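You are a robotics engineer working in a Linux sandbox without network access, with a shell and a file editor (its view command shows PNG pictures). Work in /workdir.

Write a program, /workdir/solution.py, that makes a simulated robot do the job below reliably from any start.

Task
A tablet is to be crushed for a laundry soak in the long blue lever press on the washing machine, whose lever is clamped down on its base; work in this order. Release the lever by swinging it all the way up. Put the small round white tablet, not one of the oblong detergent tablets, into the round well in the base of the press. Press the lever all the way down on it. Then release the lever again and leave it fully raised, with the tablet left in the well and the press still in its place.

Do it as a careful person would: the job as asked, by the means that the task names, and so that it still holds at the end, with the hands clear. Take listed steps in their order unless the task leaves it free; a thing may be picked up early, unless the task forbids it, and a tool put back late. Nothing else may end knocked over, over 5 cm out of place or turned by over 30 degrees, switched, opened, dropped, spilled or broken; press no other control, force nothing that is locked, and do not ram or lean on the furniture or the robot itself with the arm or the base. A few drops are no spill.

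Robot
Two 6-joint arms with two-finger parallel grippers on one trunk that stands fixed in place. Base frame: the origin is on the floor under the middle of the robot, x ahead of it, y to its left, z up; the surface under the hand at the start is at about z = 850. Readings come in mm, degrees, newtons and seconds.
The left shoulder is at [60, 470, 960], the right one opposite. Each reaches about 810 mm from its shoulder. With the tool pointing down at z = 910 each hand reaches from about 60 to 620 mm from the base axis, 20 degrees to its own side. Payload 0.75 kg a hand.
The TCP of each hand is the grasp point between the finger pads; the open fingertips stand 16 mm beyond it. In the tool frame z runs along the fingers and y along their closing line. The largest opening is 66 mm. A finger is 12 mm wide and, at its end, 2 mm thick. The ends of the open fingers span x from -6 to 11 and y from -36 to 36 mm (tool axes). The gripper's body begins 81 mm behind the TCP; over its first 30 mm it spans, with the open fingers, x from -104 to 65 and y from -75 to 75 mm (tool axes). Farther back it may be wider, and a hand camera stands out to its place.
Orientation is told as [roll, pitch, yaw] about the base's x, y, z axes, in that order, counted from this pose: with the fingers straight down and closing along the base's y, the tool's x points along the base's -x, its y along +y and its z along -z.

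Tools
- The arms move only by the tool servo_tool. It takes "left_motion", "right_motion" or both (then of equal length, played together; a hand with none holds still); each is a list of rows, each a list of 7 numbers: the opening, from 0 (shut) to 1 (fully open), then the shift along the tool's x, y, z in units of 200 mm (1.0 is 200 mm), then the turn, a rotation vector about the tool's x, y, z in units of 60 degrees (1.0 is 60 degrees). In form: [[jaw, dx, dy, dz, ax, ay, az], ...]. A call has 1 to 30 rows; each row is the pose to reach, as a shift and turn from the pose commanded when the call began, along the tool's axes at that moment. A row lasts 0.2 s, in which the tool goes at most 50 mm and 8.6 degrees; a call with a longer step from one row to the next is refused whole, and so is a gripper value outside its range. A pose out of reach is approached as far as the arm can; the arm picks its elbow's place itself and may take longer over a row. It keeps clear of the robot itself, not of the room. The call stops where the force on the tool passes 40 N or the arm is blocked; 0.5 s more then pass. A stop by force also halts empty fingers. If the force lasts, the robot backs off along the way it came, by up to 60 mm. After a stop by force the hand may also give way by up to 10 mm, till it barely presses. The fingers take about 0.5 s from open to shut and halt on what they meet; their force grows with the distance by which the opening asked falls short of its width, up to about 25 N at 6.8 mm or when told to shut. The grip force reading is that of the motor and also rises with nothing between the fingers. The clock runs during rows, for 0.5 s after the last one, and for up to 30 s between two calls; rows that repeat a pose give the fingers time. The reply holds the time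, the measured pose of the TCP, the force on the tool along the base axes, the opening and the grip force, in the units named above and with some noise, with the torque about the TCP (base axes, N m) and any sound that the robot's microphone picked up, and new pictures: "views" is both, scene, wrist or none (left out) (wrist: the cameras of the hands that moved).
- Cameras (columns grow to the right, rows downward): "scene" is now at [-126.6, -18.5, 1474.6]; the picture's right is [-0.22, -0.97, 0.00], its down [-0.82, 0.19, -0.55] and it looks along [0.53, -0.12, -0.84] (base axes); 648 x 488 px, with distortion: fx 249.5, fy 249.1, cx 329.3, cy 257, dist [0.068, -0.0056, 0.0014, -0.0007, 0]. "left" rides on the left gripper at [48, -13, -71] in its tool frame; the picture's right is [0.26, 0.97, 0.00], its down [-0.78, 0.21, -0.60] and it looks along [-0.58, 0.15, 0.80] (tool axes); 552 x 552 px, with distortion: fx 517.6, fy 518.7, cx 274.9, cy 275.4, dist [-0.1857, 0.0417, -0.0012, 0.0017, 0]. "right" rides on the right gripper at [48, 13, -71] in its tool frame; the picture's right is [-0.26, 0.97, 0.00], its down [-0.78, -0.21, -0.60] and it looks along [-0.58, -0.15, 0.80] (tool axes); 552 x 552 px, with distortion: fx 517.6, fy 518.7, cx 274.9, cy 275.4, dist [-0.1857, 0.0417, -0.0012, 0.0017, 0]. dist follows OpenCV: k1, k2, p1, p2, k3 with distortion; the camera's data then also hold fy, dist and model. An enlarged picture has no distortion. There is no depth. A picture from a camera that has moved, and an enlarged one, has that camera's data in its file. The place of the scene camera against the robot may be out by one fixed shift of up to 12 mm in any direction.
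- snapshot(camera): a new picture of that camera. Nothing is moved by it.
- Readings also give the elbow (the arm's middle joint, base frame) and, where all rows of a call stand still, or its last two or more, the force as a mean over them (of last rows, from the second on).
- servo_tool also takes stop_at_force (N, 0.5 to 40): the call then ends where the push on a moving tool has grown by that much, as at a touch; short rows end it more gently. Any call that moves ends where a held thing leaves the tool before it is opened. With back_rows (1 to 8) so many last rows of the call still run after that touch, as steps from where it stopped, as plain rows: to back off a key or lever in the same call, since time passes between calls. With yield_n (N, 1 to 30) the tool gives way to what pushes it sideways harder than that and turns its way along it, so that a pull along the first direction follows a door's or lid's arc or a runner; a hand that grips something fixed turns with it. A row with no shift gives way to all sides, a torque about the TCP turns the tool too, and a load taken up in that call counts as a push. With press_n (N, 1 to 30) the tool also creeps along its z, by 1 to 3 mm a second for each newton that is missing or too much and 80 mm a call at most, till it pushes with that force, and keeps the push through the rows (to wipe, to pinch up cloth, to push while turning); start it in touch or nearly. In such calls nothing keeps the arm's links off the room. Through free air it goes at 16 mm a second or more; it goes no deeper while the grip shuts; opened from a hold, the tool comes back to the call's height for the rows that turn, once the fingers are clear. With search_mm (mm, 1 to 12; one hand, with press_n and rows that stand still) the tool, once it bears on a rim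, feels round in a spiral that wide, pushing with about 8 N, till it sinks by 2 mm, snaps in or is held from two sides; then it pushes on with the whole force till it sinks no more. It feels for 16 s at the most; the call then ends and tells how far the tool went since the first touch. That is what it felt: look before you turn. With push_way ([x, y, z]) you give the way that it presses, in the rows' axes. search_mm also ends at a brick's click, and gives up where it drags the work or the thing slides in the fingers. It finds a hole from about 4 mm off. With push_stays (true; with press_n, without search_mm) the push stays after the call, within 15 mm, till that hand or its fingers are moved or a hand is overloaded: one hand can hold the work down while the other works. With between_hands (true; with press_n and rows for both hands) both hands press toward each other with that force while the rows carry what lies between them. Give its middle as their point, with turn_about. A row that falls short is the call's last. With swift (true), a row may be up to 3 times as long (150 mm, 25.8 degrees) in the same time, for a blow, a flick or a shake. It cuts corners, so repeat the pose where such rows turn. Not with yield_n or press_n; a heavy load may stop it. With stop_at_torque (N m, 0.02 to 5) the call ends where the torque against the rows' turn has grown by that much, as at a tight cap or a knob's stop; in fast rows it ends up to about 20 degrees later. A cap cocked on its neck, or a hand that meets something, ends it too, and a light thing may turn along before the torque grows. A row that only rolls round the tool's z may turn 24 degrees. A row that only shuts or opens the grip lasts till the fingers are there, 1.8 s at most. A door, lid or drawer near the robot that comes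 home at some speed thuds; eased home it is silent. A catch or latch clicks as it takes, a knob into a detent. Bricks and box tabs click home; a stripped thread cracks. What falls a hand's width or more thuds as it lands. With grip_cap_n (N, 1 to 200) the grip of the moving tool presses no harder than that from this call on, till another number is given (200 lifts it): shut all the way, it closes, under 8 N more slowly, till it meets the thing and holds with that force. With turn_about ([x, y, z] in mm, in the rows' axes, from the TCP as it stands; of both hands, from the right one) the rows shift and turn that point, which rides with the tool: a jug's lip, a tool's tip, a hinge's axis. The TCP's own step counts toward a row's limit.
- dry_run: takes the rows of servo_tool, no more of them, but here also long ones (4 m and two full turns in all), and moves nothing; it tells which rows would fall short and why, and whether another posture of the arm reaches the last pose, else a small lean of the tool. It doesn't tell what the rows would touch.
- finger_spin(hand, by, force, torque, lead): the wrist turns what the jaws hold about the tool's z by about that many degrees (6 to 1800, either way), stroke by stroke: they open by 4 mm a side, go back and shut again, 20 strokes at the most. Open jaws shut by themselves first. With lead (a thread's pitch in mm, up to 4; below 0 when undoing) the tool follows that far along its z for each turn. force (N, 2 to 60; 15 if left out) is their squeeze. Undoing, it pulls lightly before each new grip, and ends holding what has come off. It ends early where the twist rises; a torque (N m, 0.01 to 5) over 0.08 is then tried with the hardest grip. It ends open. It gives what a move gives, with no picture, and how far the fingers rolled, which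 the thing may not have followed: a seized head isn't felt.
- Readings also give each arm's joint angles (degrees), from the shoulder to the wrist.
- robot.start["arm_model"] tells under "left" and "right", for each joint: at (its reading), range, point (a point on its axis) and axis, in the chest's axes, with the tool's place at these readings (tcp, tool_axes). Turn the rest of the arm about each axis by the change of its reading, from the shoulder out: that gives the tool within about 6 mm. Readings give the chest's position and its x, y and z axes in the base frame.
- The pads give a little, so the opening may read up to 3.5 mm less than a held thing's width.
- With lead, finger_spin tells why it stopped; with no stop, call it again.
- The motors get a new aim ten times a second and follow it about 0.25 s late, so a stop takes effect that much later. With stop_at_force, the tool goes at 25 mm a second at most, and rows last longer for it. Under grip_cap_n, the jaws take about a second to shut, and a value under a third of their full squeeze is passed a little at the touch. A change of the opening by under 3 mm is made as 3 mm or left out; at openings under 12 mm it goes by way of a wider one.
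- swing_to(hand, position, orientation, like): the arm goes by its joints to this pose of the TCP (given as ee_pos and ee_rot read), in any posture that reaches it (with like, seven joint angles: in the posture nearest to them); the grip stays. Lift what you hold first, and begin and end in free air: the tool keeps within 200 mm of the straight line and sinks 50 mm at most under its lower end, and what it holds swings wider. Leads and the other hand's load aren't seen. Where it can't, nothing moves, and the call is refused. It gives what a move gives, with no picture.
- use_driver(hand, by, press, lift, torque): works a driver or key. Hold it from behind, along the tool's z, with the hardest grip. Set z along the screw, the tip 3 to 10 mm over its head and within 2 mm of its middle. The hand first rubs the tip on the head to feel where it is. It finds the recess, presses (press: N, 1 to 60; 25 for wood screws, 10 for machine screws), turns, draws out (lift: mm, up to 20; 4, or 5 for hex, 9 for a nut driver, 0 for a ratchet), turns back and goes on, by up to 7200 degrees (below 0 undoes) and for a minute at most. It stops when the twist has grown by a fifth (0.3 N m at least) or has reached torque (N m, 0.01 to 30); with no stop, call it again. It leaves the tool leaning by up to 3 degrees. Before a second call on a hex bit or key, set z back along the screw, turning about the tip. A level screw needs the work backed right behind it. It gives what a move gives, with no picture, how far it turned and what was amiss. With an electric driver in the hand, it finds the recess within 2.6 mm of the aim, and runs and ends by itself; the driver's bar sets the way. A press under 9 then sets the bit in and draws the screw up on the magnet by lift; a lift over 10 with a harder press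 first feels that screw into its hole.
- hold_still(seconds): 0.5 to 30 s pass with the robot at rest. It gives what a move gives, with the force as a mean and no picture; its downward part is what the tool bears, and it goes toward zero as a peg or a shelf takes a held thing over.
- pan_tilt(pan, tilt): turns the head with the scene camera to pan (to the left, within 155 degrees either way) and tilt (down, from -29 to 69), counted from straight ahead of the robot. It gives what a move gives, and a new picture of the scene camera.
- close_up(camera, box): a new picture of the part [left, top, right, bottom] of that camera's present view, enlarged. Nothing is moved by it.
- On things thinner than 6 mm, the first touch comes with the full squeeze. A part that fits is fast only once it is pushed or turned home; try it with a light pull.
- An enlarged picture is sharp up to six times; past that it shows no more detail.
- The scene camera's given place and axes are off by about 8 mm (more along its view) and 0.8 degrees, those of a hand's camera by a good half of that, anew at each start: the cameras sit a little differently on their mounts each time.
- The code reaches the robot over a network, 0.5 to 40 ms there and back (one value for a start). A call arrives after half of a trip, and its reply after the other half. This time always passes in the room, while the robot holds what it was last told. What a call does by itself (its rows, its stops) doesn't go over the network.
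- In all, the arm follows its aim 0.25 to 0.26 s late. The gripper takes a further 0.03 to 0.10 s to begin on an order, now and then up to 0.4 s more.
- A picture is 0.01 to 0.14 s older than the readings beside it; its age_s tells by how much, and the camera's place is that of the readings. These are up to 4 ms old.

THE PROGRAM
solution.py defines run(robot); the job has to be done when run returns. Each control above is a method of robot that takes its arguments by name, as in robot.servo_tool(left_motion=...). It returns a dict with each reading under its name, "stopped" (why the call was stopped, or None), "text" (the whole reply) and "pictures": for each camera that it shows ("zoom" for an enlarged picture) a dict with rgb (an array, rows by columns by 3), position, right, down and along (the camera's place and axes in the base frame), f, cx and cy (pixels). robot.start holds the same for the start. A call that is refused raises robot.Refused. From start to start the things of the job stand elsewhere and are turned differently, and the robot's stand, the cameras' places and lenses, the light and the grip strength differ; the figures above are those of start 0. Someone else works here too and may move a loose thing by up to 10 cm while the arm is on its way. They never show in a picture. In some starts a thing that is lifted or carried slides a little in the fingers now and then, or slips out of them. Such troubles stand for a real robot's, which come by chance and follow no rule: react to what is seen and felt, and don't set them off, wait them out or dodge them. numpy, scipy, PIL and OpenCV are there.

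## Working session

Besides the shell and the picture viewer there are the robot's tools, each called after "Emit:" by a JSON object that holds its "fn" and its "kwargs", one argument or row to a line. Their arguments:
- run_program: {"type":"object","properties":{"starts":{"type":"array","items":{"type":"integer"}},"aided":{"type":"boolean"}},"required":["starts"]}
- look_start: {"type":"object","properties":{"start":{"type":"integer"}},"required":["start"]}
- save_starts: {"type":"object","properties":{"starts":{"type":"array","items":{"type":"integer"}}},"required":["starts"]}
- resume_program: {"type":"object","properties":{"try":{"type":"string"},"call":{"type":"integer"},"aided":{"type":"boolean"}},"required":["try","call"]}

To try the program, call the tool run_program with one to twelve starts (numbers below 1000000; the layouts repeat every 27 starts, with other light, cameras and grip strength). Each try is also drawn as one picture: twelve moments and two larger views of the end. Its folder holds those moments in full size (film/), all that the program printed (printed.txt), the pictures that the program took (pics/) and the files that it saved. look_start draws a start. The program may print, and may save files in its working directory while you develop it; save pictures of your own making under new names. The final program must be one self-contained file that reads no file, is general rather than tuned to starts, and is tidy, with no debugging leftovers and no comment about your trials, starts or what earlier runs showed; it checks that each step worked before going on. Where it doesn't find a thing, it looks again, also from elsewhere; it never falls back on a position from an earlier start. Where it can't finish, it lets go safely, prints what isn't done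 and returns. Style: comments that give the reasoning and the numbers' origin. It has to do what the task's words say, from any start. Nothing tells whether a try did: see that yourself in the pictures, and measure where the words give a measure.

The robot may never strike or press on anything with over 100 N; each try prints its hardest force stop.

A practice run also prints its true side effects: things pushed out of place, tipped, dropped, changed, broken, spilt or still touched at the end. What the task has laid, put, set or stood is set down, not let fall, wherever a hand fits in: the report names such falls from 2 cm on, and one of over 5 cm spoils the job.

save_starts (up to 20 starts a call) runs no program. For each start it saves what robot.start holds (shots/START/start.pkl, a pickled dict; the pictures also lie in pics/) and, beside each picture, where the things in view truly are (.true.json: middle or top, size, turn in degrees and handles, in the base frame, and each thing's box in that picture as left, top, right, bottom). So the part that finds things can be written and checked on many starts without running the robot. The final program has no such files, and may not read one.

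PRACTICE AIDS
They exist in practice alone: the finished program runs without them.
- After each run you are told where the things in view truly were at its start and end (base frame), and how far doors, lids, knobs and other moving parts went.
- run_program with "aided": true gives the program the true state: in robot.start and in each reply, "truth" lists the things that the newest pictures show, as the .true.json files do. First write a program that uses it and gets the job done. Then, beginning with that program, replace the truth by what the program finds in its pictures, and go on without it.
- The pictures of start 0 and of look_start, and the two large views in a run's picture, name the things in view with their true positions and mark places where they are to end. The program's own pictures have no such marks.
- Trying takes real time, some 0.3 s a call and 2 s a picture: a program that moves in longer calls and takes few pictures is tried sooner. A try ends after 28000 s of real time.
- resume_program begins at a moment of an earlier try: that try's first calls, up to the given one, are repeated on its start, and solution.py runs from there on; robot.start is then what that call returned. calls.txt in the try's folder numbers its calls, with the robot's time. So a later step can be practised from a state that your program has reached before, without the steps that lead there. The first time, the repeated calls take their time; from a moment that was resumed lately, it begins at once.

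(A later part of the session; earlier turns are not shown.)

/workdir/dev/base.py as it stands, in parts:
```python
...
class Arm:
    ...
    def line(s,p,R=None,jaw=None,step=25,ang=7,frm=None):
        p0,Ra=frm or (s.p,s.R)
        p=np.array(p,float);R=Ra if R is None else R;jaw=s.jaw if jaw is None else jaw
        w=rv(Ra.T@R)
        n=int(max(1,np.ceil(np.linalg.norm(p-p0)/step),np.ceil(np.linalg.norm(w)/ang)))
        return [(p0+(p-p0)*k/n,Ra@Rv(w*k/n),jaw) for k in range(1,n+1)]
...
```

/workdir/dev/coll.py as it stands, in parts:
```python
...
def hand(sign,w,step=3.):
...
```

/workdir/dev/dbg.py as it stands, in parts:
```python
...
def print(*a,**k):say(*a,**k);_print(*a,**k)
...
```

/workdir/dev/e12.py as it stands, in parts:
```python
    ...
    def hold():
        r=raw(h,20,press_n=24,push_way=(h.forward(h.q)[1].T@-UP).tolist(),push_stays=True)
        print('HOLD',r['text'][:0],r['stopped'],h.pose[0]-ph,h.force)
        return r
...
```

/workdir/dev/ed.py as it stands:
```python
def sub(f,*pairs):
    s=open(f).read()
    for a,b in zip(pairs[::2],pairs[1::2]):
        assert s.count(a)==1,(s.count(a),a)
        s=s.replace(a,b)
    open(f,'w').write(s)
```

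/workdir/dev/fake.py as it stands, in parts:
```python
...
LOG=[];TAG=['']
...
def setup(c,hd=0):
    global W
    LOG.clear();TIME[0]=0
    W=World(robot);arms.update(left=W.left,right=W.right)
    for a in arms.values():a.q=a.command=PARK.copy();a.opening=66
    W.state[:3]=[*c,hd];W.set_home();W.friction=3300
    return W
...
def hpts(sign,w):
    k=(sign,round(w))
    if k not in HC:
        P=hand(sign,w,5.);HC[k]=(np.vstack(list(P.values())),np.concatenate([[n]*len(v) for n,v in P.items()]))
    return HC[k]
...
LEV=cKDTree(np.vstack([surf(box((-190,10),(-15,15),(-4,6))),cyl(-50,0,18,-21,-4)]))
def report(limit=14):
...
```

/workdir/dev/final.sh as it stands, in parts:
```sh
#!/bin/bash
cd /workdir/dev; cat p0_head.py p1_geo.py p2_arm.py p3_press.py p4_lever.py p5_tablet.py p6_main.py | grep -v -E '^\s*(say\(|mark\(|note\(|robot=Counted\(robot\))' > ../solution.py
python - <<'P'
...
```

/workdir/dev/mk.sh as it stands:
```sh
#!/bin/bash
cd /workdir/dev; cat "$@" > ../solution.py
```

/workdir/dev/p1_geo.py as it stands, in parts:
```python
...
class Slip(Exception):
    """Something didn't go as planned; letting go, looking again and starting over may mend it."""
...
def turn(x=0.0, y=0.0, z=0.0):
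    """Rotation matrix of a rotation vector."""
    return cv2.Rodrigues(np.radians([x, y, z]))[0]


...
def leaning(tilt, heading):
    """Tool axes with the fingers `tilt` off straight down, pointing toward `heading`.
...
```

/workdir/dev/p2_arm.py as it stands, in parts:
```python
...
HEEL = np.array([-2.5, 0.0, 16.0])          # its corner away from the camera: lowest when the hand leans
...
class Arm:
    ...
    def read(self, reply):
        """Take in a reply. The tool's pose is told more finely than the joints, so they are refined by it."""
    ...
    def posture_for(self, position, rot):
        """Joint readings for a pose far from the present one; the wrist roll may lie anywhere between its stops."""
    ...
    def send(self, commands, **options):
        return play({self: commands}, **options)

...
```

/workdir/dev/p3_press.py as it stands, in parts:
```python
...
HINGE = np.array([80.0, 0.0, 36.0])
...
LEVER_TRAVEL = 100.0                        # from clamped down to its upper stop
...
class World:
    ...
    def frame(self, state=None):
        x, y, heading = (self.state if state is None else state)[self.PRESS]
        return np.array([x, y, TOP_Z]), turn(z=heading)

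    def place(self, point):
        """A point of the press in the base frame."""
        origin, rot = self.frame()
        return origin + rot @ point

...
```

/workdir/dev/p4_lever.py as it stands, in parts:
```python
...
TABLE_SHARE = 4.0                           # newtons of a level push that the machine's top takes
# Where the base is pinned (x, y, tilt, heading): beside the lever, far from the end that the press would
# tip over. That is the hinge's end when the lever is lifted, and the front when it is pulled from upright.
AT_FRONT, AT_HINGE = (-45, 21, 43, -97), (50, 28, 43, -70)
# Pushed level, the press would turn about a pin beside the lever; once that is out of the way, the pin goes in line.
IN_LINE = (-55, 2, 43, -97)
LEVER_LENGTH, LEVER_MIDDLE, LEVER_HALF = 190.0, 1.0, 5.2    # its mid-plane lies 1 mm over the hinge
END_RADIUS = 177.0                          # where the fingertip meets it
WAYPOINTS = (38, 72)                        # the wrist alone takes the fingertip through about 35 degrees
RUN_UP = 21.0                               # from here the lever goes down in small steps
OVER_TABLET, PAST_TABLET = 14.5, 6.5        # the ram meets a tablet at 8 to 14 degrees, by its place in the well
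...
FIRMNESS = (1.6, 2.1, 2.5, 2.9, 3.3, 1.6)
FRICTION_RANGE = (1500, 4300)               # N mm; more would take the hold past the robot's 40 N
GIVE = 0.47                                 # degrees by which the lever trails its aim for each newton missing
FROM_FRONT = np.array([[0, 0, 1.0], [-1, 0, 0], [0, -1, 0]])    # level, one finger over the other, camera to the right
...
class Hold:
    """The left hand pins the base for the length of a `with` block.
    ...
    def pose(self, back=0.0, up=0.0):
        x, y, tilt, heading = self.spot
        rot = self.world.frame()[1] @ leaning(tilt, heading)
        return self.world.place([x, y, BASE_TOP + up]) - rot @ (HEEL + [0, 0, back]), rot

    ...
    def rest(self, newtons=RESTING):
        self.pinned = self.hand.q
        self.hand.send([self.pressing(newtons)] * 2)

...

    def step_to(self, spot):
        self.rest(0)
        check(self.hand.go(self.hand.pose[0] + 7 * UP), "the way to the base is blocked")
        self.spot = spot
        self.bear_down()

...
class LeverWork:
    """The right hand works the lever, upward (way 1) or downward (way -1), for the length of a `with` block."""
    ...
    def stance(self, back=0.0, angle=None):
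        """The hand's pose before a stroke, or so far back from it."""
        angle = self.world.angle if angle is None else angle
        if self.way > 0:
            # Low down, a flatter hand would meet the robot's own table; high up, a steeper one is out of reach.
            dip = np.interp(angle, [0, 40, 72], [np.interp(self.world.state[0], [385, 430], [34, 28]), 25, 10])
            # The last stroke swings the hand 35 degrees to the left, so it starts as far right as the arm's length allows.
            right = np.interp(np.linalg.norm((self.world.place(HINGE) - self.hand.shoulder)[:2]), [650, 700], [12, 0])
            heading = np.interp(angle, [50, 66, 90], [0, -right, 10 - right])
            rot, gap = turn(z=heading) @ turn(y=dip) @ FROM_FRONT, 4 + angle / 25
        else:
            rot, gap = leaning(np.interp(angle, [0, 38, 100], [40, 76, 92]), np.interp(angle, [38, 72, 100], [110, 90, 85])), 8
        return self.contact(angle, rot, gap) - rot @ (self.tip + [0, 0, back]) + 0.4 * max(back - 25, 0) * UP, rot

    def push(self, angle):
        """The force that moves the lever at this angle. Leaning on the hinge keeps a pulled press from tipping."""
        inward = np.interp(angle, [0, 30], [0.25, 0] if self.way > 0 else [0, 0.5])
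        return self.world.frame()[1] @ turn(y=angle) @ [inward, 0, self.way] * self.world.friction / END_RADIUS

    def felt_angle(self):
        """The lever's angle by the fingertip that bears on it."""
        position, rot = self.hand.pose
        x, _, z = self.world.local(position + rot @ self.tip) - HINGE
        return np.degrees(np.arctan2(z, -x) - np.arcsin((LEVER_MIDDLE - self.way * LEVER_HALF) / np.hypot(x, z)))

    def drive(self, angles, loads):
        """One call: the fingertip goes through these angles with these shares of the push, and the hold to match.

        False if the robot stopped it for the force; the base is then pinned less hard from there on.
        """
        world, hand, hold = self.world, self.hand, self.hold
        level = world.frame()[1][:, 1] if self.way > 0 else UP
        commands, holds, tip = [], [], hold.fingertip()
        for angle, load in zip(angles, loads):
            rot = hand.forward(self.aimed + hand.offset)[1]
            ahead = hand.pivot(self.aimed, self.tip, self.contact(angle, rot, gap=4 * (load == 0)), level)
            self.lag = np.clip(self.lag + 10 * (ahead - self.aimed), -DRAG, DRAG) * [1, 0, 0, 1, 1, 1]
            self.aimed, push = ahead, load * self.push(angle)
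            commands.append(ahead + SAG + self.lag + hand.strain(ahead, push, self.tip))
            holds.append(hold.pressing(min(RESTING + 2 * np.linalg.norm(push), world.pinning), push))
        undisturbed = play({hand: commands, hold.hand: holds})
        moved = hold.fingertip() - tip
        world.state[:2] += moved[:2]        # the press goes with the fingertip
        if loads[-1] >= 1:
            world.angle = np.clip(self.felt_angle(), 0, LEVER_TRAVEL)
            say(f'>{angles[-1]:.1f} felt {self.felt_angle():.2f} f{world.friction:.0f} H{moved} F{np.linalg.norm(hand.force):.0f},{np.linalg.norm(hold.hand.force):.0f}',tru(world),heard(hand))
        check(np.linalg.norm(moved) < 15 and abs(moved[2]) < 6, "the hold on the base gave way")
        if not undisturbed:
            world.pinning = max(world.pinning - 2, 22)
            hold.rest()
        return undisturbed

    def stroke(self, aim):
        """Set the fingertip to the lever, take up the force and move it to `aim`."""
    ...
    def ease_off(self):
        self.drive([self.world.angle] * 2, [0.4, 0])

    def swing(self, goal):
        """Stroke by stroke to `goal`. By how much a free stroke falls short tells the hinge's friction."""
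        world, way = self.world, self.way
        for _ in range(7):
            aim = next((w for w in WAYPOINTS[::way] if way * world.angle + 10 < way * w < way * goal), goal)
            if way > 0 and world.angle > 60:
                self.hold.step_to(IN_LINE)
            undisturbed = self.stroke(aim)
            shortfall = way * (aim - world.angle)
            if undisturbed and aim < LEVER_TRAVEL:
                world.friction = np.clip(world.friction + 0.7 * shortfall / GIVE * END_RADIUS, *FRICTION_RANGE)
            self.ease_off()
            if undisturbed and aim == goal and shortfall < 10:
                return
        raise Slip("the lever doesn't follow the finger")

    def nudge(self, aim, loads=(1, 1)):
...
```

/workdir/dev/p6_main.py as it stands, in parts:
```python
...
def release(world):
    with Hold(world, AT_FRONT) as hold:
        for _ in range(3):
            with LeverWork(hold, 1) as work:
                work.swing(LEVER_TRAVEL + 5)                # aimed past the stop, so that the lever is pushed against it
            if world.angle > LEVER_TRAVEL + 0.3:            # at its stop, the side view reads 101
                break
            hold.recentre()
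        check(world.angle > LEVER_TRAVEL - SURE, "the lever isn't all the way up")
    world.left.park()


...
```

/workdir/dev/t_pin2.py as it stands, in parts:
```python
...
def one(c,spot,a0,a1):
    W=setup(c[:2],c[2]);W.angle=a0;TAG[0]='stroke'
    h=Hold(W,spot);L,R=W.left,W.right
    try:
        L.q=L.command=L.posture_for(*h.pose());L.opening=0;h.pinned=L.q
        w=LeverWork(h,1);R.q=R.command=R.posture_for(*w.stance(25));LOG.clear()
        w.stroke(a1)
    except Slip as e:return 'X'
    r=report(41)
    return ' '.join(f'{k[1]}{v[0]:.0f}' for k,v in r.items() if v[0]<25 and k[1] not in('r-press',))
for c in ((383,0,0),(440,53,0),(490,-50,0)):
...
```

```bash
cd /workdir/dev; cat > ch1.py <<'E'
from ed import sub
sub('p4_lever.py',
'''# Where the base is pinned (x, y, tilt, heading): beside the lever, far from the end that the press would
# tip over. That is the hinge's end when the lever is lifted, and the front when it is pulled from upright.
AT_FRONT, AT_HINGE = (-45, 21, 43, -97), (50, 28, 43, -70)
# Pushed level, the press would turn about a pin beside the lever; once that is out of the way, the pin goes in line.
IN_LINE = (-55, 2, 43, -97)
''','''# Where the base is pinned (x, y, heading of the hand): beside the lever, far from the end that the press would
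# tip over. That is the hinge's end when the lever is lifted, and the front when it is pulled from upright.
AT_FRONT, AT_HINGE = (-60, 21, -97), (50, 28, -70)
# As the rising lever makes room, the pin moves over to the right, or the press would tip to the left.
PINS_FROM_ANGLE = {-np.inf: AT_FRONT, 36: (-60, 10, -100), 49: (-60, -20, -100)}
PIN_TILT = 43.0                             # any more, and the gripper's body would touch the machine
''',
'''WAYPOINTS = (38, 72)                        # the wrist alone takes the fingertip through about 35 degrees
''','''WAYPOINTS = {1: (38, 52, 77), -1: (72, 38)}     # the wrist alone takes the fingertip through 35 degrees at most
STEP = 7.0                                  # degrees a call, so that a slipping base doesn't get far
PAN_TORQUE = 10000.0                        # N mm; asked for more, the arm's first joint stalls
''',
'''FRICTION_RANGE = (1500, 4300)               # N mm; more would take the hold past the robot's 40 N
''','''FRICTION_RANGE = (1500, 4700)               # N mm; more would take the push past the robot's 40 N
''',
'''        x, y, tilt, heading = self.spot
        rot = self.world.frame()[1] @ leaning(tilt, heading)
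''','''        x, y, heading = self.spot
        rot = self.world.frame()[1] @ leaning(PIN_TILT, heading)
''',
'''    def step_to(self, spot):
        self.rest(0)
''','''    def step_to(self, spot):
        if spot == self.spot:
            return
        self.rest(0)
''',
'''            # The last stroke swings the hand 35 degrees to the left, so it starts as far right as the arm's length allows.
            right = np.interp(np.linalg.norm((self.world.place(HINGE) - self.hand.shoulder)[:2]), [650, 700], [12, 0])
            heading = np.interp(angle, [50, 66, 90], [0, -right, 10 - right])
''','''            # Pointing to the left keeps the elbow bent at a far press; stretched, its friction reads as 40 N and more.
            distance = np.linalg.norm((self.world.place(HINGE) - self.hand.shoulder)[:2])
            heading = np.interp(distance, [640, 730], [0, 20]) * np.interp(angle, [15, 38], [0, 1])
''',
'''        """The force that moves the lever at this angle. Leaning on the hinge keeps a pulled press from tipping."""
        inward = np.interp(angle, [0, 30], [0.25, 0] if self.way > 0 else [0, 0.5])
        return self.world.frame()[1] @ turn(y=angle) @ [inward, 0, self.way] * self.world.friction / END_RADIUS
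''','''        """The force that moves the lever at this angle.

        Leaning on the hinge keeps a pulled press from tipping. A share along the
        hinge's axis turns the force toward the arm's line, which spares its first joint.
        """
        axes = self.world.frame()[1] @ turn(y=angle)
        inward = np.interp(angle, [0, 30], [0.25, 0] if self.way > 0 else [0, 0.5])
        force = axes @ [inward, 0, self.way] * self.world.friction / END_RADIUS
        reach = self.world.place(HINGE) - END_RADIUS * axes[:, 0] - self.hand.shoulder
        torque = np.cross(reach, force)[2]
        excess = torque - np.clip(torque, -PAN_TORQUE, PAN_TORQUE)
        return force - axes[:, 1] * np.clip(excess / np.cross(reach, axes[:, 1])[2], -8, 8)
''',
'''        False if the robot stopped it for the force; the base is then pinned less hard from there on.
''','''        False if the robot stopped it; if for the force of the hold, the base is pinned less hard from there on.
''',
'''            world.pinning = max(world.pinning - 2, 22)
            hold.rest()
''','''            if "left hand" in hand.reply["stopped"]:
                world.pinning = max(world.pinning - 1.5, 24)
            hold.rest()
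''',
'''        """Stroke by stroke to `goal`. By how much a free stroke falls short tells the hinge's friction."""
        world, way = self.world, self.way
        for _ in range(7):
            aim = next((w for w in WAYPOINTS[::way] if way * world.angle + 10 < way * w < way * goal), goal)
            if way > 0 and world.angle > 60:
                self.hold.step_to(IN_LINE)
            undisturbed = self.stroke(aim)
            shortfall = way * (aim - world.angle)
            if undisturbed and aim < LEVER_TRAVEL:
                world.friction = np.clip(world.friction + 0.7 * shortfall / GIVE * END_RADIUS, *FRICTION_RANGE)
            self.ease_off()
            if undisturbed and aim == goal and shortfall < 10:
                return
        raise Slip("the lever doesn't follow the finger")
''','''        """Stroke by stroke to `goal`."""
        world, way = self.world, self.way
        for _ in range(9):
            end = next((w for w in WAYPOINTS[way] if way * world.angle + 6 < way * w < way * goal), goal)
            if way > 0:
                self.hold.step_to(PINS_FROM_ANGLE[max(a for a in PINS_FROM_ANGLE if a < world.angle)])
            followed = self.follow(end)
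            self.ease_off()
            if followed and end == goal:
                return
        raise Slip("the lever doesn't follow the finger")

    def follow(self, end):
        """One stroke, step by step; False if it is cut short. By how much the lever trails tells the hinge's friction."""
        world = self.world
        aims = np.linspace(world.angle, end, int(abs(end - world.angle) / STEP) + 2)[1:]
        for aim in aims:
            if not (self.stroke(aim) if aim == aims[0] else self.drive([aim] * 2, [1, 1])):
                return False
            trail = self.way * (aim - world.angle)
            if aim < LEVER_TRAVEL - 3:
                world.friction = np.clip(world.friction + 0.5 * trail / GIVE * END_RADIUS, *FRICTION_RANGE)
            if trail > 6:
                return False
        return True
''')
sub('p6_main.py','work.swing(LEVER_TRAVEL + 5)                #','work.swing(LEVER_TRAVEL + 3)                #')
E
python ch1.py; cat t_reach2.py | cut -c1-220
```

```text
exec(open('/workdir/dev/fake.py').read())
for c in[(475,-50),(490,3),(462,50),(400,-50),(383,0),(401,50),(430,0)]:
  for yaw in(-10,0,12):
    out=''
    for a0 in(21,11,5):
        W=setup(c,yaw);W.angle=a0;h=Hold(W,AT_HINGE);w=LeverWork(h,-1);R=W.right
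        try:q=R.posture_for(*w.stance())
        except Slip:out+=f' | {a0}: no stance';continue
        q0=q.copy();last=a0
        for a in np.arange(a0,-12,-1.):
            try:q=R.pivot(q,w.tip,w.contact(a,R.forward(q)[1]),UP);last=a
            except Slip:break
        z=R.forward(q)[1][:,2]
        out+=f' | {a0}->{last:.0f} {np.round(q0).astype(int)}>{np.round(q[[0,3,4,5]]).astype(int)} h{np.degrees(np.arctan2(z[1],z[0])):.0f} d{np.degrees(np.arcsin(-z[2])):.0f}'
    print(c,yaw,out)
print(W.right.limits)
```

```bash
cd /workdir/dev; cat > t_rel.py <<'E'
exec(open('/workdir/dev/fake.py').read())
import sys
from multiprocessing import Pool
_st=LeverWork.stroke;_eo=LeverWork.ease_off
def st(s,a):TAG[0]=f'stroke{s.world.angle:.0f}';return _st(s,a)
def eo(s):_eo(s);TAG[0]=f'after{s.world.angle:.0f}'
LeverWork.stroke=st;LeverWork.ease_off=eo
def one(c):
    W=setup(c[:2],c[2]);W.angle=c[3];TAG[0]='enter';e=''
    try:
        with Hold(W,AT_FRONT) as h, LeverWork(h,1) as w:w.swing(103)
    except Slip as s:e=f'SLIP {s} at {W.angle:.0f}'
    r=report(13)
    return f'{c} {e} minE{min(l[2]["right"][0][2] for l in LOG if "stroke" in l[0]):.0f} '+' '.join(f'{k[0]}:{k[1]}{v[0]}{v[1]}' for k,v in r.items() if k[1]!='l-top' or v[0]<10)
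with Pool(4) as p:
    for s in p.map(one,[(383,0,0,0),(370,0,-8,0),(400,-50,0,0),(475,-50,0,0),(490,-50,10,0),(490,3,0,0),(462,50,0,0),(490,56,-8,0),(505,60,10,0),(401,50,10,0),(430,0,0,20),(430,0,0,30),(430,0,0,36.5),(430,0,0,49.5),(430,0,0,97)]):print(s[:330])
E
time python t_rel.py
```

```text
(383, 0, 0, 0)  minE71 enter:l-lever7fing-1 after38:l-lever2cam after52:l-lever1rail
(370, 0, -8, 0)  minE73 enter:l-lever7fing-1 enter:r-rtable9rail stroke0:r-rtable6rail after38:l-lever2cam after52:l-lever1rail
(400, -50, 0, 0)  minE84 enter:l-lever7fing-1 after38:l-lever2cam after52:l-lever1rail
(475, -50, 0, 0)  minE76 enter:l-lever7fing-1 after38:l-lever2cam after52:l-lever1rail
(490, -50, 10, 0)  minE72 enter:l-lever7fing-1 after38:l-lever2cam after52:l-lever1rail
(490, 3, 0, 0)  minE64 enter:l-lever7fing-1 after38:l-lever2cam after52:l-lever1rail
(462, 50, 0, 0)  minE55 enter:l-lever7fing-1 after38:l-lever2cam after52:l-lever1rail
(490, 56, -8, 0)  minE50 enter:l-lever7fing-1 after38:l-lever2cam after52:l-lever1rail
(505, 60, 10, 0)  minE35 enter:l-lever7fing-1 after38:l-lever2cam after52:l-lever1rail
(401, 50, 10, 0)  minE59 enter:l-lever7fing-1 after38:l-lever2cam after52:l-lever1rail
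(430, 0, 0, 20)  minE68 after38:l-lever2cam after52:l-lever1rail
(430, 0, 0, 30)  minE68 enter:l-lever10cam after38:l-lever2cam after52:l-lever1rail
(430, 0, 0, 36.5)  minE68 enter:l-lever1cam after52:l-lever1rail
(430, 0, 0, 49.5)  minE68 enter:l-lever1rail
(430, 0, 0, 97)  minE56 
real	0m18.413s
user	0m34.653s
sys	0m0.136s
```

```bash
cd /workdir/dev; cat > t_pin3.py <<'E'
exec(open('/workdir/dev/fake.py').read())
pts,names=hpts(1,0)
def clear(x,y,hd,ang):
    rot=leaning(43,hd);d=99
    for up in (0,7):
        X=np.array([x,y,11+up])+(pts-HEEL)@rot.T
        d=min(d,LEV.query((X-HINGE)@turn(y=ang),distance_upper_bound=40)[0].min())
    return d
for ang in (0,25,38,45,52,58,64):
    o=''
    for x in (-60,-72):
        for hd in (-97,-80,-65):
            ys=[y for y in range(25,-26,-3)]
            best=None
            for y in ys:
                if clear(x,y,hd,ang)<11:break
                best=y
            o+=f' | {x},{hd}: {best}'
    print(ang,o)
print([ (a,round(clear(-60,21,-97,a)),round(clear(-45,21,-97,a))) for a in range(0,60,8)])
E
python t_pin3.py
```

```text
0  | -60,-97: None | -60,-80: None | -60,-65: None | -72,-97: None | -72,-80: None | -72,-65: None
25  | -60,-97: 16 | -60,-80: 19 | -60,-65: 19 | -72,-97: 19 | -72,-80: 22 | -72,-65: 22
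38  | -60,-97: 25 | -60,-80: 16 | -60,-65: 13 | -72,-97: 22 | -72,-80: 13 | -72,-65: 7
45  | -60,-97: 10 | -60,-80: 1 | -60,-65: -14 | -72,-97: 4 | -72,-80: -14 | -72,-65: -23
52  | -60,-97: -2 | -60,-80: -23 | -60,-65: -23 | -72,-97: -5 | -72,-80: -23 | -72,-65: -23
58  | -60,-97: -5 | -60,-80: -23 | -60,-65: -23 | -72,-97: -20 | -72,-80: -23 | -72,-65: -23
64  | -60,-97: -23 | -60,-80: -23 | -60,-65: -23 | -72,-97: -23 | -72,-80: -23 | -72,-65: -23
[(0, 2, 2), (8, 10, 9), (16, 16, 15), (24, 17, 20), (32, 10, 12), (40, 10, 9), (48, 23, 15), (56, 37, 29)]
```

```bash
cd /workdir/dev; cat > t_pin4.py <<'E'
exec(open('/workdir/dev/fake.py').read())
from multiprocessing import Pool
def one(a):
    c,spot,a0,a1=a
    W=setup(c[:2],c[2]);W.angle=a0;TAG[0]='x'
    h=Hold(W,spot);L,R=W.left,W.right
    try:
        L.q=L.command=L.posture_for(*h.pose());L.opening=0;h.pinned=L.q
        w=LeverWork(h,1);R.q=R.command=R.posture_for(*w.stance(25));LOG.clear()
        L.send([L.q]);TAG[0]='stroke';w.follow(a1)
    except Slip as e:return 'X'
    r=report(41)
    return ' '.join(f'{k[1]}{v[0]:.0f}' for k,v in r.items() if v[0]<22 and k[1] not in('l-top',))
with Pool(4) as p:
  for spot in ((-60,-20,-80),(-60,-20,-70),(-68,-18,-75),(-68,-18,-85)):
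    for c in ((383,0,0),(462,50,0),(490,-50,0)):
        print(spot,c,' | '.join(p.map(one,[(c,spot,a0,77) for a0 in (46,49,52,56)])))
E
python t_pin4.py
```

```text
(-60, -20, -80) (383, 0, 0) l-lever9 hands11 | l-lever17 hands12 | l-lever21 hands12 | hands12
(-60, -20, -80) (462, 50, 0) l-lever9 hands13 | l-lever17 hands19 | l-lever21 | 
(-60, -20, -80) (490, -50, 0) l-lever9 hands13 | l-lever17 hands20 | l-lever21 hands20 | hands19
(-60, -20, -70) (383, 0, 0) l-lever14 hands2 | hands2 | hands3 | hands21 hands7
(-60, -20, -70) (462, 50, 0) l-lever14 hands13 | hands20 |  | 
(-60, -20, -70) (490, -50, 0) l-lever14 hands7 | hands8 | hands8 | hands7
(-68, -18, -75) (383, 0, 0) l-lever17 hands4 | hands4 | hands3 | hands7
(-68, -18, -75) (462, 50, 0) l-lever17 hands14 | hands21 |  | 
(-68, -18, -75) (490, -50, 0) l-lever17 hands10 | hands10 | hands10 | hands8
(-68, -18, -85) (383, 0, 0) l-lever12 hands13 | l-lever16 hands13 | l-lever20 hands15 | hands14
(-68, -18, -85) (462, 50, 0) l-lever12 hands13 | l-lever16 hands20 | l-lever20 | 
(-68, -18, -85) (490, -50, 0) l-lever12 hands13 | l-lever16 hands20 | l-lever20 | 
```

```bash
cd /workdir/dev; cat > ch2.py <<'E'
from ed import sub
sub('p4_lever.py',
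'''AT_FRONT, AT_HINGE = (-60, 21, -97), (50, 28, -70)
# As the rising lever makes room, the pin moves over to the right, or the press would tip to the left.
PINS_FROM_ANGLE = {-np.inf: AT_FRONT, 36: (-60, 10, -100), 49: (-60, -20, -100)}
''','''AT_FRONT, AT_HINGE = (-60, 21, -94), (50, 28, -70)
# High up the lever is pushed partly to the left. From this angle on, there is room to pin the base on its right.
ACROSS, ROOM_ACROSS = (-64, -19, -83), 48.0
''',
'''            if way > 0:
                self.hold.step_to(PINS_FROM_ANGLE[max(a for a in PINS_FROM_ANGLE if a < world.angle)])
''','''            if way > 0 and world.angle > ROOM_ACROSS and self.hold.spot != ACROSS:
                self.hold.step_to(ACROSS)
''',
'''        if spot == self.spot:
            return
''','',
'[640, 730], [0, 20])','[640, 730], [6, 20])')
E
python ch2.py; sed -i 's/r=report(13)/r=report(16)/; s/if k\[1\]!=.l-top. or v\[0\]<10/if (k[1]!="l-top" or v[0]<10) and not(k[1]=="l-lever" and v[1].startswith("fing"))/' t_rel.py; python t_rel.py; sed -i 's/{1: (38, 52, 77)/{1: (28, 52, 77)/' p4_lever.py; python t_rel.py | head -10
```

```text
(383, 0, 0, 0)  minE78 enter:r-rtable14rail stroke0:r-rtable14rail
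(370, 0, -8, 0)  minE80 enter:r-rtable9rail stroke0:r-rtable6rail
(400, -50, 0, 0)  minE90 
(475, -50, 0, 0)  minE78 
(490, -50, 10, 0)  minE71 
(490, 3, 0, 0)  minE61 
(462, 50, 0, 0)  minE57 
(490, 56, -8, 0)  minE50 
(505, 60, 10, 0)  minE35 
(401, 50, 10, 0)  minE64 
(430, 0, 0, 20)  minE74 
(430, 0, 0, 30)  minE74 enter:l-lever11cam
(430, 0, 0, 36.5)  minE74 enter:l-lever11cam
(430, 0, 0, 49.5)  minE74 
(430, 0, 0, 97)  minE63 
(383, 0, 0, 0)  minE78 enter:r-rtable14rail stroke0:r-rtable14rail after52:hands13rail
(370, 0, -8, 0)  minE80 enter:r-rtable9rail stroke0:r-rtable6rail after52:hands15rail
(400, -50, 0, 0)  minE90 after52:hands12rail
(475, -50, 0, 0)  minE78 after52:hands11rail
(490, -50, 10, 0)  minE71 after52:hands10rail
(490, 3, 0, 0)  minE61 after52:hands12rail
(462, 50, 0, 0)  minE57 after52:hands12rail
(490, 56, -8, 0)  minE50 
(505, 60, 10, 0)  minE35 after52:hands11rail
(401, 50, 10, 0)  minE64 after52:hands12rail
```

```bash
cd /workdir/dev; sed -i 's/{1: (28, 52, 77)/{1: (38, 52, 77)/' p4_lever.py; ./mk.sh p1_geo.py p2_arm.py p3_press.py p4_lever.py p5_tablet.py p6_main.py dbg.py; cat p5_tablet.py
```

```text
# ------------------------------------------------------------------ the tablet

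TABLET_RADIUS, TABLET_HALF = 9.0, 3.0
OUTLINE_RADIUS = 8.9                        # its rim has 16 facets
SOAP_TOP = 26.0                             # the highest thing near the press that the tablet can lie on
GRIP = HEEL + [1.7, 0, 1.0]                 # under the held tablet's middle: level with the heel, 2 mm ahead
GRIP_FORCE = 10                             # newtons; a tablet splits at about 30
# Ways to take it: tilt, and heading from the line of the arm. In that line the wrist roll is at its stop, so a
# held tablet stays on one side of it. The first two suit the well; the others, a tablet beside the soap or the base.
APPROACHES = ((30, -18), (30, 20), (30, -40), (15, -40), (35, 45), (15, 45))
PICK_OPEN = 30.0                            # 6 mm to spare on either side of the tablet
IN_WELL = 16.0                              # it has 11 mm of play there, and against the wall it is seen up to 4 mm farther out
SPOKES = np.array([turn(z=around)[:, 0] for around in range(0, 360, 15)])      # directions in which its outline is tested
GRID = 0.5                                  # mm to a pixel of a view from above


def seek_tablet(camera, near, span, heights):
    """The best likeness of the tablet within `span` of a place, lying on one of these heights: score and middle.

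    The score is the share of its outline that has an edge, for a white inside: 0.7 or more
    on the soap, 0.45 to 0.7 on the white top or in the well, and up to 0.35 for other things.
    """
    rgb = cv2.GaussianBlur(balanced(camera.picture["rgb"]).astype(np.float32), (0, 0), 0.8)
    steps = np.arange(-span - 14, span + 14.1, GRID)
    best = 0.0, near
    for height in heights:
        grid = np.stack(np.broadcast_arrays(near[0] + steps[:, None], near[1] + steps, TOP_Z + height + TABLET_HALF), -1)
        pixels = camera.project(grid.reshape(-1, 3)).reshape(*grid.shape[:2], 2).astype(np.float32)
        view = cv2.remap(rgb, pixels, None, cv2.INTER_LINEAR, borderMode=cv2.BORDER_REPLICATE)
        shade = 220 * np.log(view + 20)     # like grey levels in full light, and with as much contrast in shadow
        slope_x, slope_y = (gaussian_filter(shade, (0.8, 0.8, 0), order=order) for order in ((1, 0, 0), (0, 1, 0)))
        sight = grid[len(steps) // 2, len(steps) // 2] - camera.position
        side = 0.6 * TABLET_HALF * sight[:2] / sight[2]     # seen aslant, its bevelled side lengthens it
        score = np.zeros(grid.shape[:2])
        for spoke in SPOKES[:, :2]:
            x, y = spoke
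            across = np.linalg.norm(slope_x * x + slope_y * y, axis=2)
            along = np.linalg.norm(slope_y * x - slope_x * y, axis=2)
            edge = np.clip((across - 1.5 * along) / (across + 4), 0, 1)
            offset = (OUTLINE_RADIUS * spoke + side * np.tanh(4 * side @ spoke)) / GRID
            score += shift(edge, -offset, order=1) / len(SPOKES)
        inside = cv2.blur(view, (21, 21))
        score *= (inside.min(axis=2) > 0.75 * inside.max(axis=2)) & (inside.min(axis=2) > 40)
        peak = np.unravel_index(score.argmax(), score.shape)
        if score[peak] > best[0]:
            best = score[peak], grid[peak]
    return best


def ground(world, camera, points):
    """The height of what a picture from above shows at these points.

    The machine's top is white, the base is blue, and anything else that is coloured is taken for the soap.
    """
    rgb = balanced(camera.picture["rgb"])
    coloured = (np.ptp(rgb, axis=2) > 0.2 * rgb.max(axis=2)) & (rgb.max(axis=2) > 40)
    heights = sample(coloured * np.where(rgb[..., 2] > rgb[..., 0], BASE_TOP, SOAP_TOP), camera.project(points), 0)
    off_well = np.linalg.norm((world.local(points) - WELL)[:, :2], axis=1)
    return np.select([off_well < WELL_RADIUS, off_well < RIM_RADIUS], [WELL[2], RIM_Z], heights)


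class TabletWork:
    """Taking the tablet from where it lies to the well."""

    def __init__(self, world):
        self.world, self.hand = world, world.right
        self.approach, self.misses = APPROACHES[0], 0

    def pose(self, point, up=0.0, approach=None):
        """The hand's pose with the tablet's underside, held or to be held, so far over a point."""
        tilt, heading = approach or self.approach
        x, y, _ = point - self.hand.shoulder
        rot = leaning(tilt, np.degrees(np.arctan2(y, x)) + heading)
        return point + up * UP - rot @ GRIP, rot

    def underside(self):
        position, rot = self.hand.pose
        return position + rot @ GRIP

    def hover(self, point, back):
        """Bring the open hand to look at a point from so far back along its fingers."""
        hand, (position, rot) = self.hand, self.pose(point)
        hand.opening = FULL_OPEN
        check(hand.travel(hand.posture_for(position - (back + 50) * rot[:, 2], rot)), "the way to the tablet is blocked")
        check(hand.go(position - back * rot[:, 2], rot), "the way to the tablet is blocked")

    def withdraw(self):
        position, rot = self.hand.pose
        with suppress(Slip):
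            self.hand.go(position - 30 * rot[:, 2], step=8)
            self.hand.go(position - 110 * rot[:, 2])

    def views(self):
        """Cameras and the squares to search with them: from the head, then from the hand all round the soap."""
        world, hand = self.world, self.hand
        hand.park()
        for y in (-130, 130):
            near = world.place([0, y, SOAP_TOP / 2])
            yield world.scene_camera(world.zoom([near], 54)), near, 130
        for x, y in ((-10, -50), (-50, -150), (50, -150), (-10, -230), (-40, 60)):
            near = world.place([x, y, SOAP_TOP / 2])
            with suppress(Slip):
                self.hover(near, 120)
                yield hand.camera(hand.snapshot()), near, 70

    def find(self):
        best = 0, None
        for camera, near, span in self.views():
            found = seek_tablet(camera, near, span, [SOAP_TOP / 2])
            say('seek',round(found[0],2),self.world.local(found[1]));keep(camera,near,span,[13])
            best = max(best, found, key=lambda f: f[0])
            if best[0] > 0.6:
                break
        check(best[0] > 0.37, "the tablet isn't to be seen")
        return best[1] - TABLET_HALF * UP

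    def sight(self, near):
        """Where the tablet's underside is by a picture from close by, and that picture's camera."""
        self.hover(near, 70)
        camera = self.hand.camera(self.hand.snapshot())
        score, middle = seek_tablet(camera, near, 50, (0, SOAP_TOP / 2, SOAP_TOP))
        check(score > 0.4, "the tablet isn't where it was seen")
        height = np.percentile(ground(self.world, camera, middle + 13 * SPOKES), 60)        # of what it lies on
        say('sight',round(score,2),self.world.local(middle),height,trutab(self.world));keep(camera,near,50,(0,13,26))
        return camera.on_level(camera.project(middle), TOP_Z + height + TABLET_HALF)[0] - TABLET_HALF * UP, camera

    def choose_approach(self, place, camera):
        """The way in which the fingers would sink least into what stands round the tablet; after a miss, the next best."""
        fingers = np.array([[2.7 + x * (5 + back / 5), side * (PICK_OPEN / 2 + y * (2 + back / 4)), 16 - back]
                            for x, y, side, back in product((-1, 0, 1), (0, 1), (-1, 1), range(0, 32, 4))])
        costs = []
        for approach in APPROACHES:
            position, rot = self.pose(place, 4, approach)
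            points = position + fingers @ rot.T
            sunk = np.maximum(TOP_Z + ground(self.world, camera, points) - points[:, 2], 0).sum()
            with suppress(Slip):
                self.hand.posture_for(*self.pose(place, 22, approach))
                costs.append((sunk, len(costs), approach))
        say('approach',[(round(c[0]),c[2]) for c in sorted(costs)])
        check(costs, "the tablet is out of reach")
        self.approach = sorted(costs)[self.misses % len(costs)][2]

    def touch_down(self, point):
        """Lower the hand till it trails its way by 2.5 mm, then take the load off."""
        hand = self.hand
        hand.settle(*self.pose(point, 8), within=0.8)
        for depth in (4, 9, 14, 19):
            check(hand.go(*self.pose(point, -depth), step=4), "the hand met something")
            say('down',depth,self.underside()-point,hand.force)
            if self.underside()[2] > point[2] - depth + 2.5:
                break
        hand.send([hand.q + SAG + hand.strain(hand.q, 3 * UP)] * 2)      # within the joints' friction

    @property
    def holding(self):
        return self.hand.opening == 0 and 13 < self.hand.width < 20

    def pick(self, place, camera):
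        hand = self.hand
        self.choose_approach(place, camera)
        if self.approach != APPROACHES[0]:
            place, _ = self.sight(place)
        hand.opening = PICK_OPEN
        check(hand.go(*self.pose(place, 22)), "the way to the tablet is blocked")
        # A last look, in the hand's shadow and so with a lower score, for the last millimetres.
        score, middle = seek_tablet(hand.camera(hand.snapshot()), place, 10, [place[2] - TOP_Z])
        say('close',round(score,2),middle-place)
        check(score > 0.3, "the tablet isn't where it was seen")
        place = middle - TABLET_HALF * UP
        self.misses += 1
        check(hand.go(*self.pose(place, 8), step=6), "the way to the tablet is blocked")
        self.touch_down(place)
        hand.jaws(0, rows=3, grip_cap_n=GRIP_FORCE)
        say('grip',hand.width,hand.reply['right_gripper_force'],self.underside()-place)
        check(self.holding, "the tablet isn't between the fingers")
        self.misses = 0

    def carry(self, point):
        """Take the tablet over a point, just clear of the soap so that it can't fall far."""
        undisturbed = self.hand.go(*self.pose(point * [1, 1, 0], TOP_Z + SOAP_TOP + 8), step=12)
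        say('carry',self.hand.width,trutab(self.world))
        check(self.holding, "the tablet has slipped from the fingers")
        check(undisturbed, "the way to the well is blocked")

    def set_down(self, point):
        hand = self.hand
        self.touch_down(point)
        hand.jaws(23, rows=3)
        hand.go(*self.pose(self.underside(), 18), step=6)
        hand.jaws(FULL_OPEN, rows=2)

    def take_to_well(self):
        """If that fails with the tablet still in the hand, it is laid back where it was."""
        world = self.world
        origin, approach = self.underside(), self.approach
        try:
            self.carry(origin)
            self.approach = APPROACHES[0 if approach[1] < 0 else 1]
            self.carry(world.place(WELL))
            world.look(self.hand)
            self.set_down(world.place(WELL))
        finally:
            if self.holding:
                self.approach = approach
                self.carry(origin)
                self.set_down(origin)

    def off_well(self, point):
        return np.linalg.norm((self.world.local(point) - WELL)[:2])

    def seen_in_well(self):
        """Whether the hand's camera shows the tablet, or lumps of it, in the well. Its powder lies flat and has no edge."""
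        world, hand = self.world, self.hand
        world.look(hand)
        camera = hand.camera(hand.reply["pictures"]["right"])
        score, middle = seek_tablet(camera, world.place(WELL), IN_WELL, [WELL[2]])
        say('seat',round(score,2),world.local(middle),trutab(world),tru(world));keep(camera,world.place(WELL),13,[16])
        return score > 0.42 and self.off_well(middle) < IN_WELL

    def uncrushed(self):
        self.approach = APPROACHES[0]
        try:
            self.hover(self.world.place(WELL), 30)
            return self.seen_in_well()
        finally:
            self.withdraw()

    def load(self):
        """Put the tablet into the well, unless it has fallen in."""
        self.approach = APPROACHES[0]
        near = self.find()
        try:
            place, camera = self.sight(near)
            if self.off_well(place) > IN_WELL:
                self.pick(place, camera)
                self.take_to_well()
            check(self.seen_in_well(), "the tablet isn't seen in the well")
        finally:
            self.hand.jaws(max(self.hand.opening, 25), rows=2)
            self.withdraw()
```

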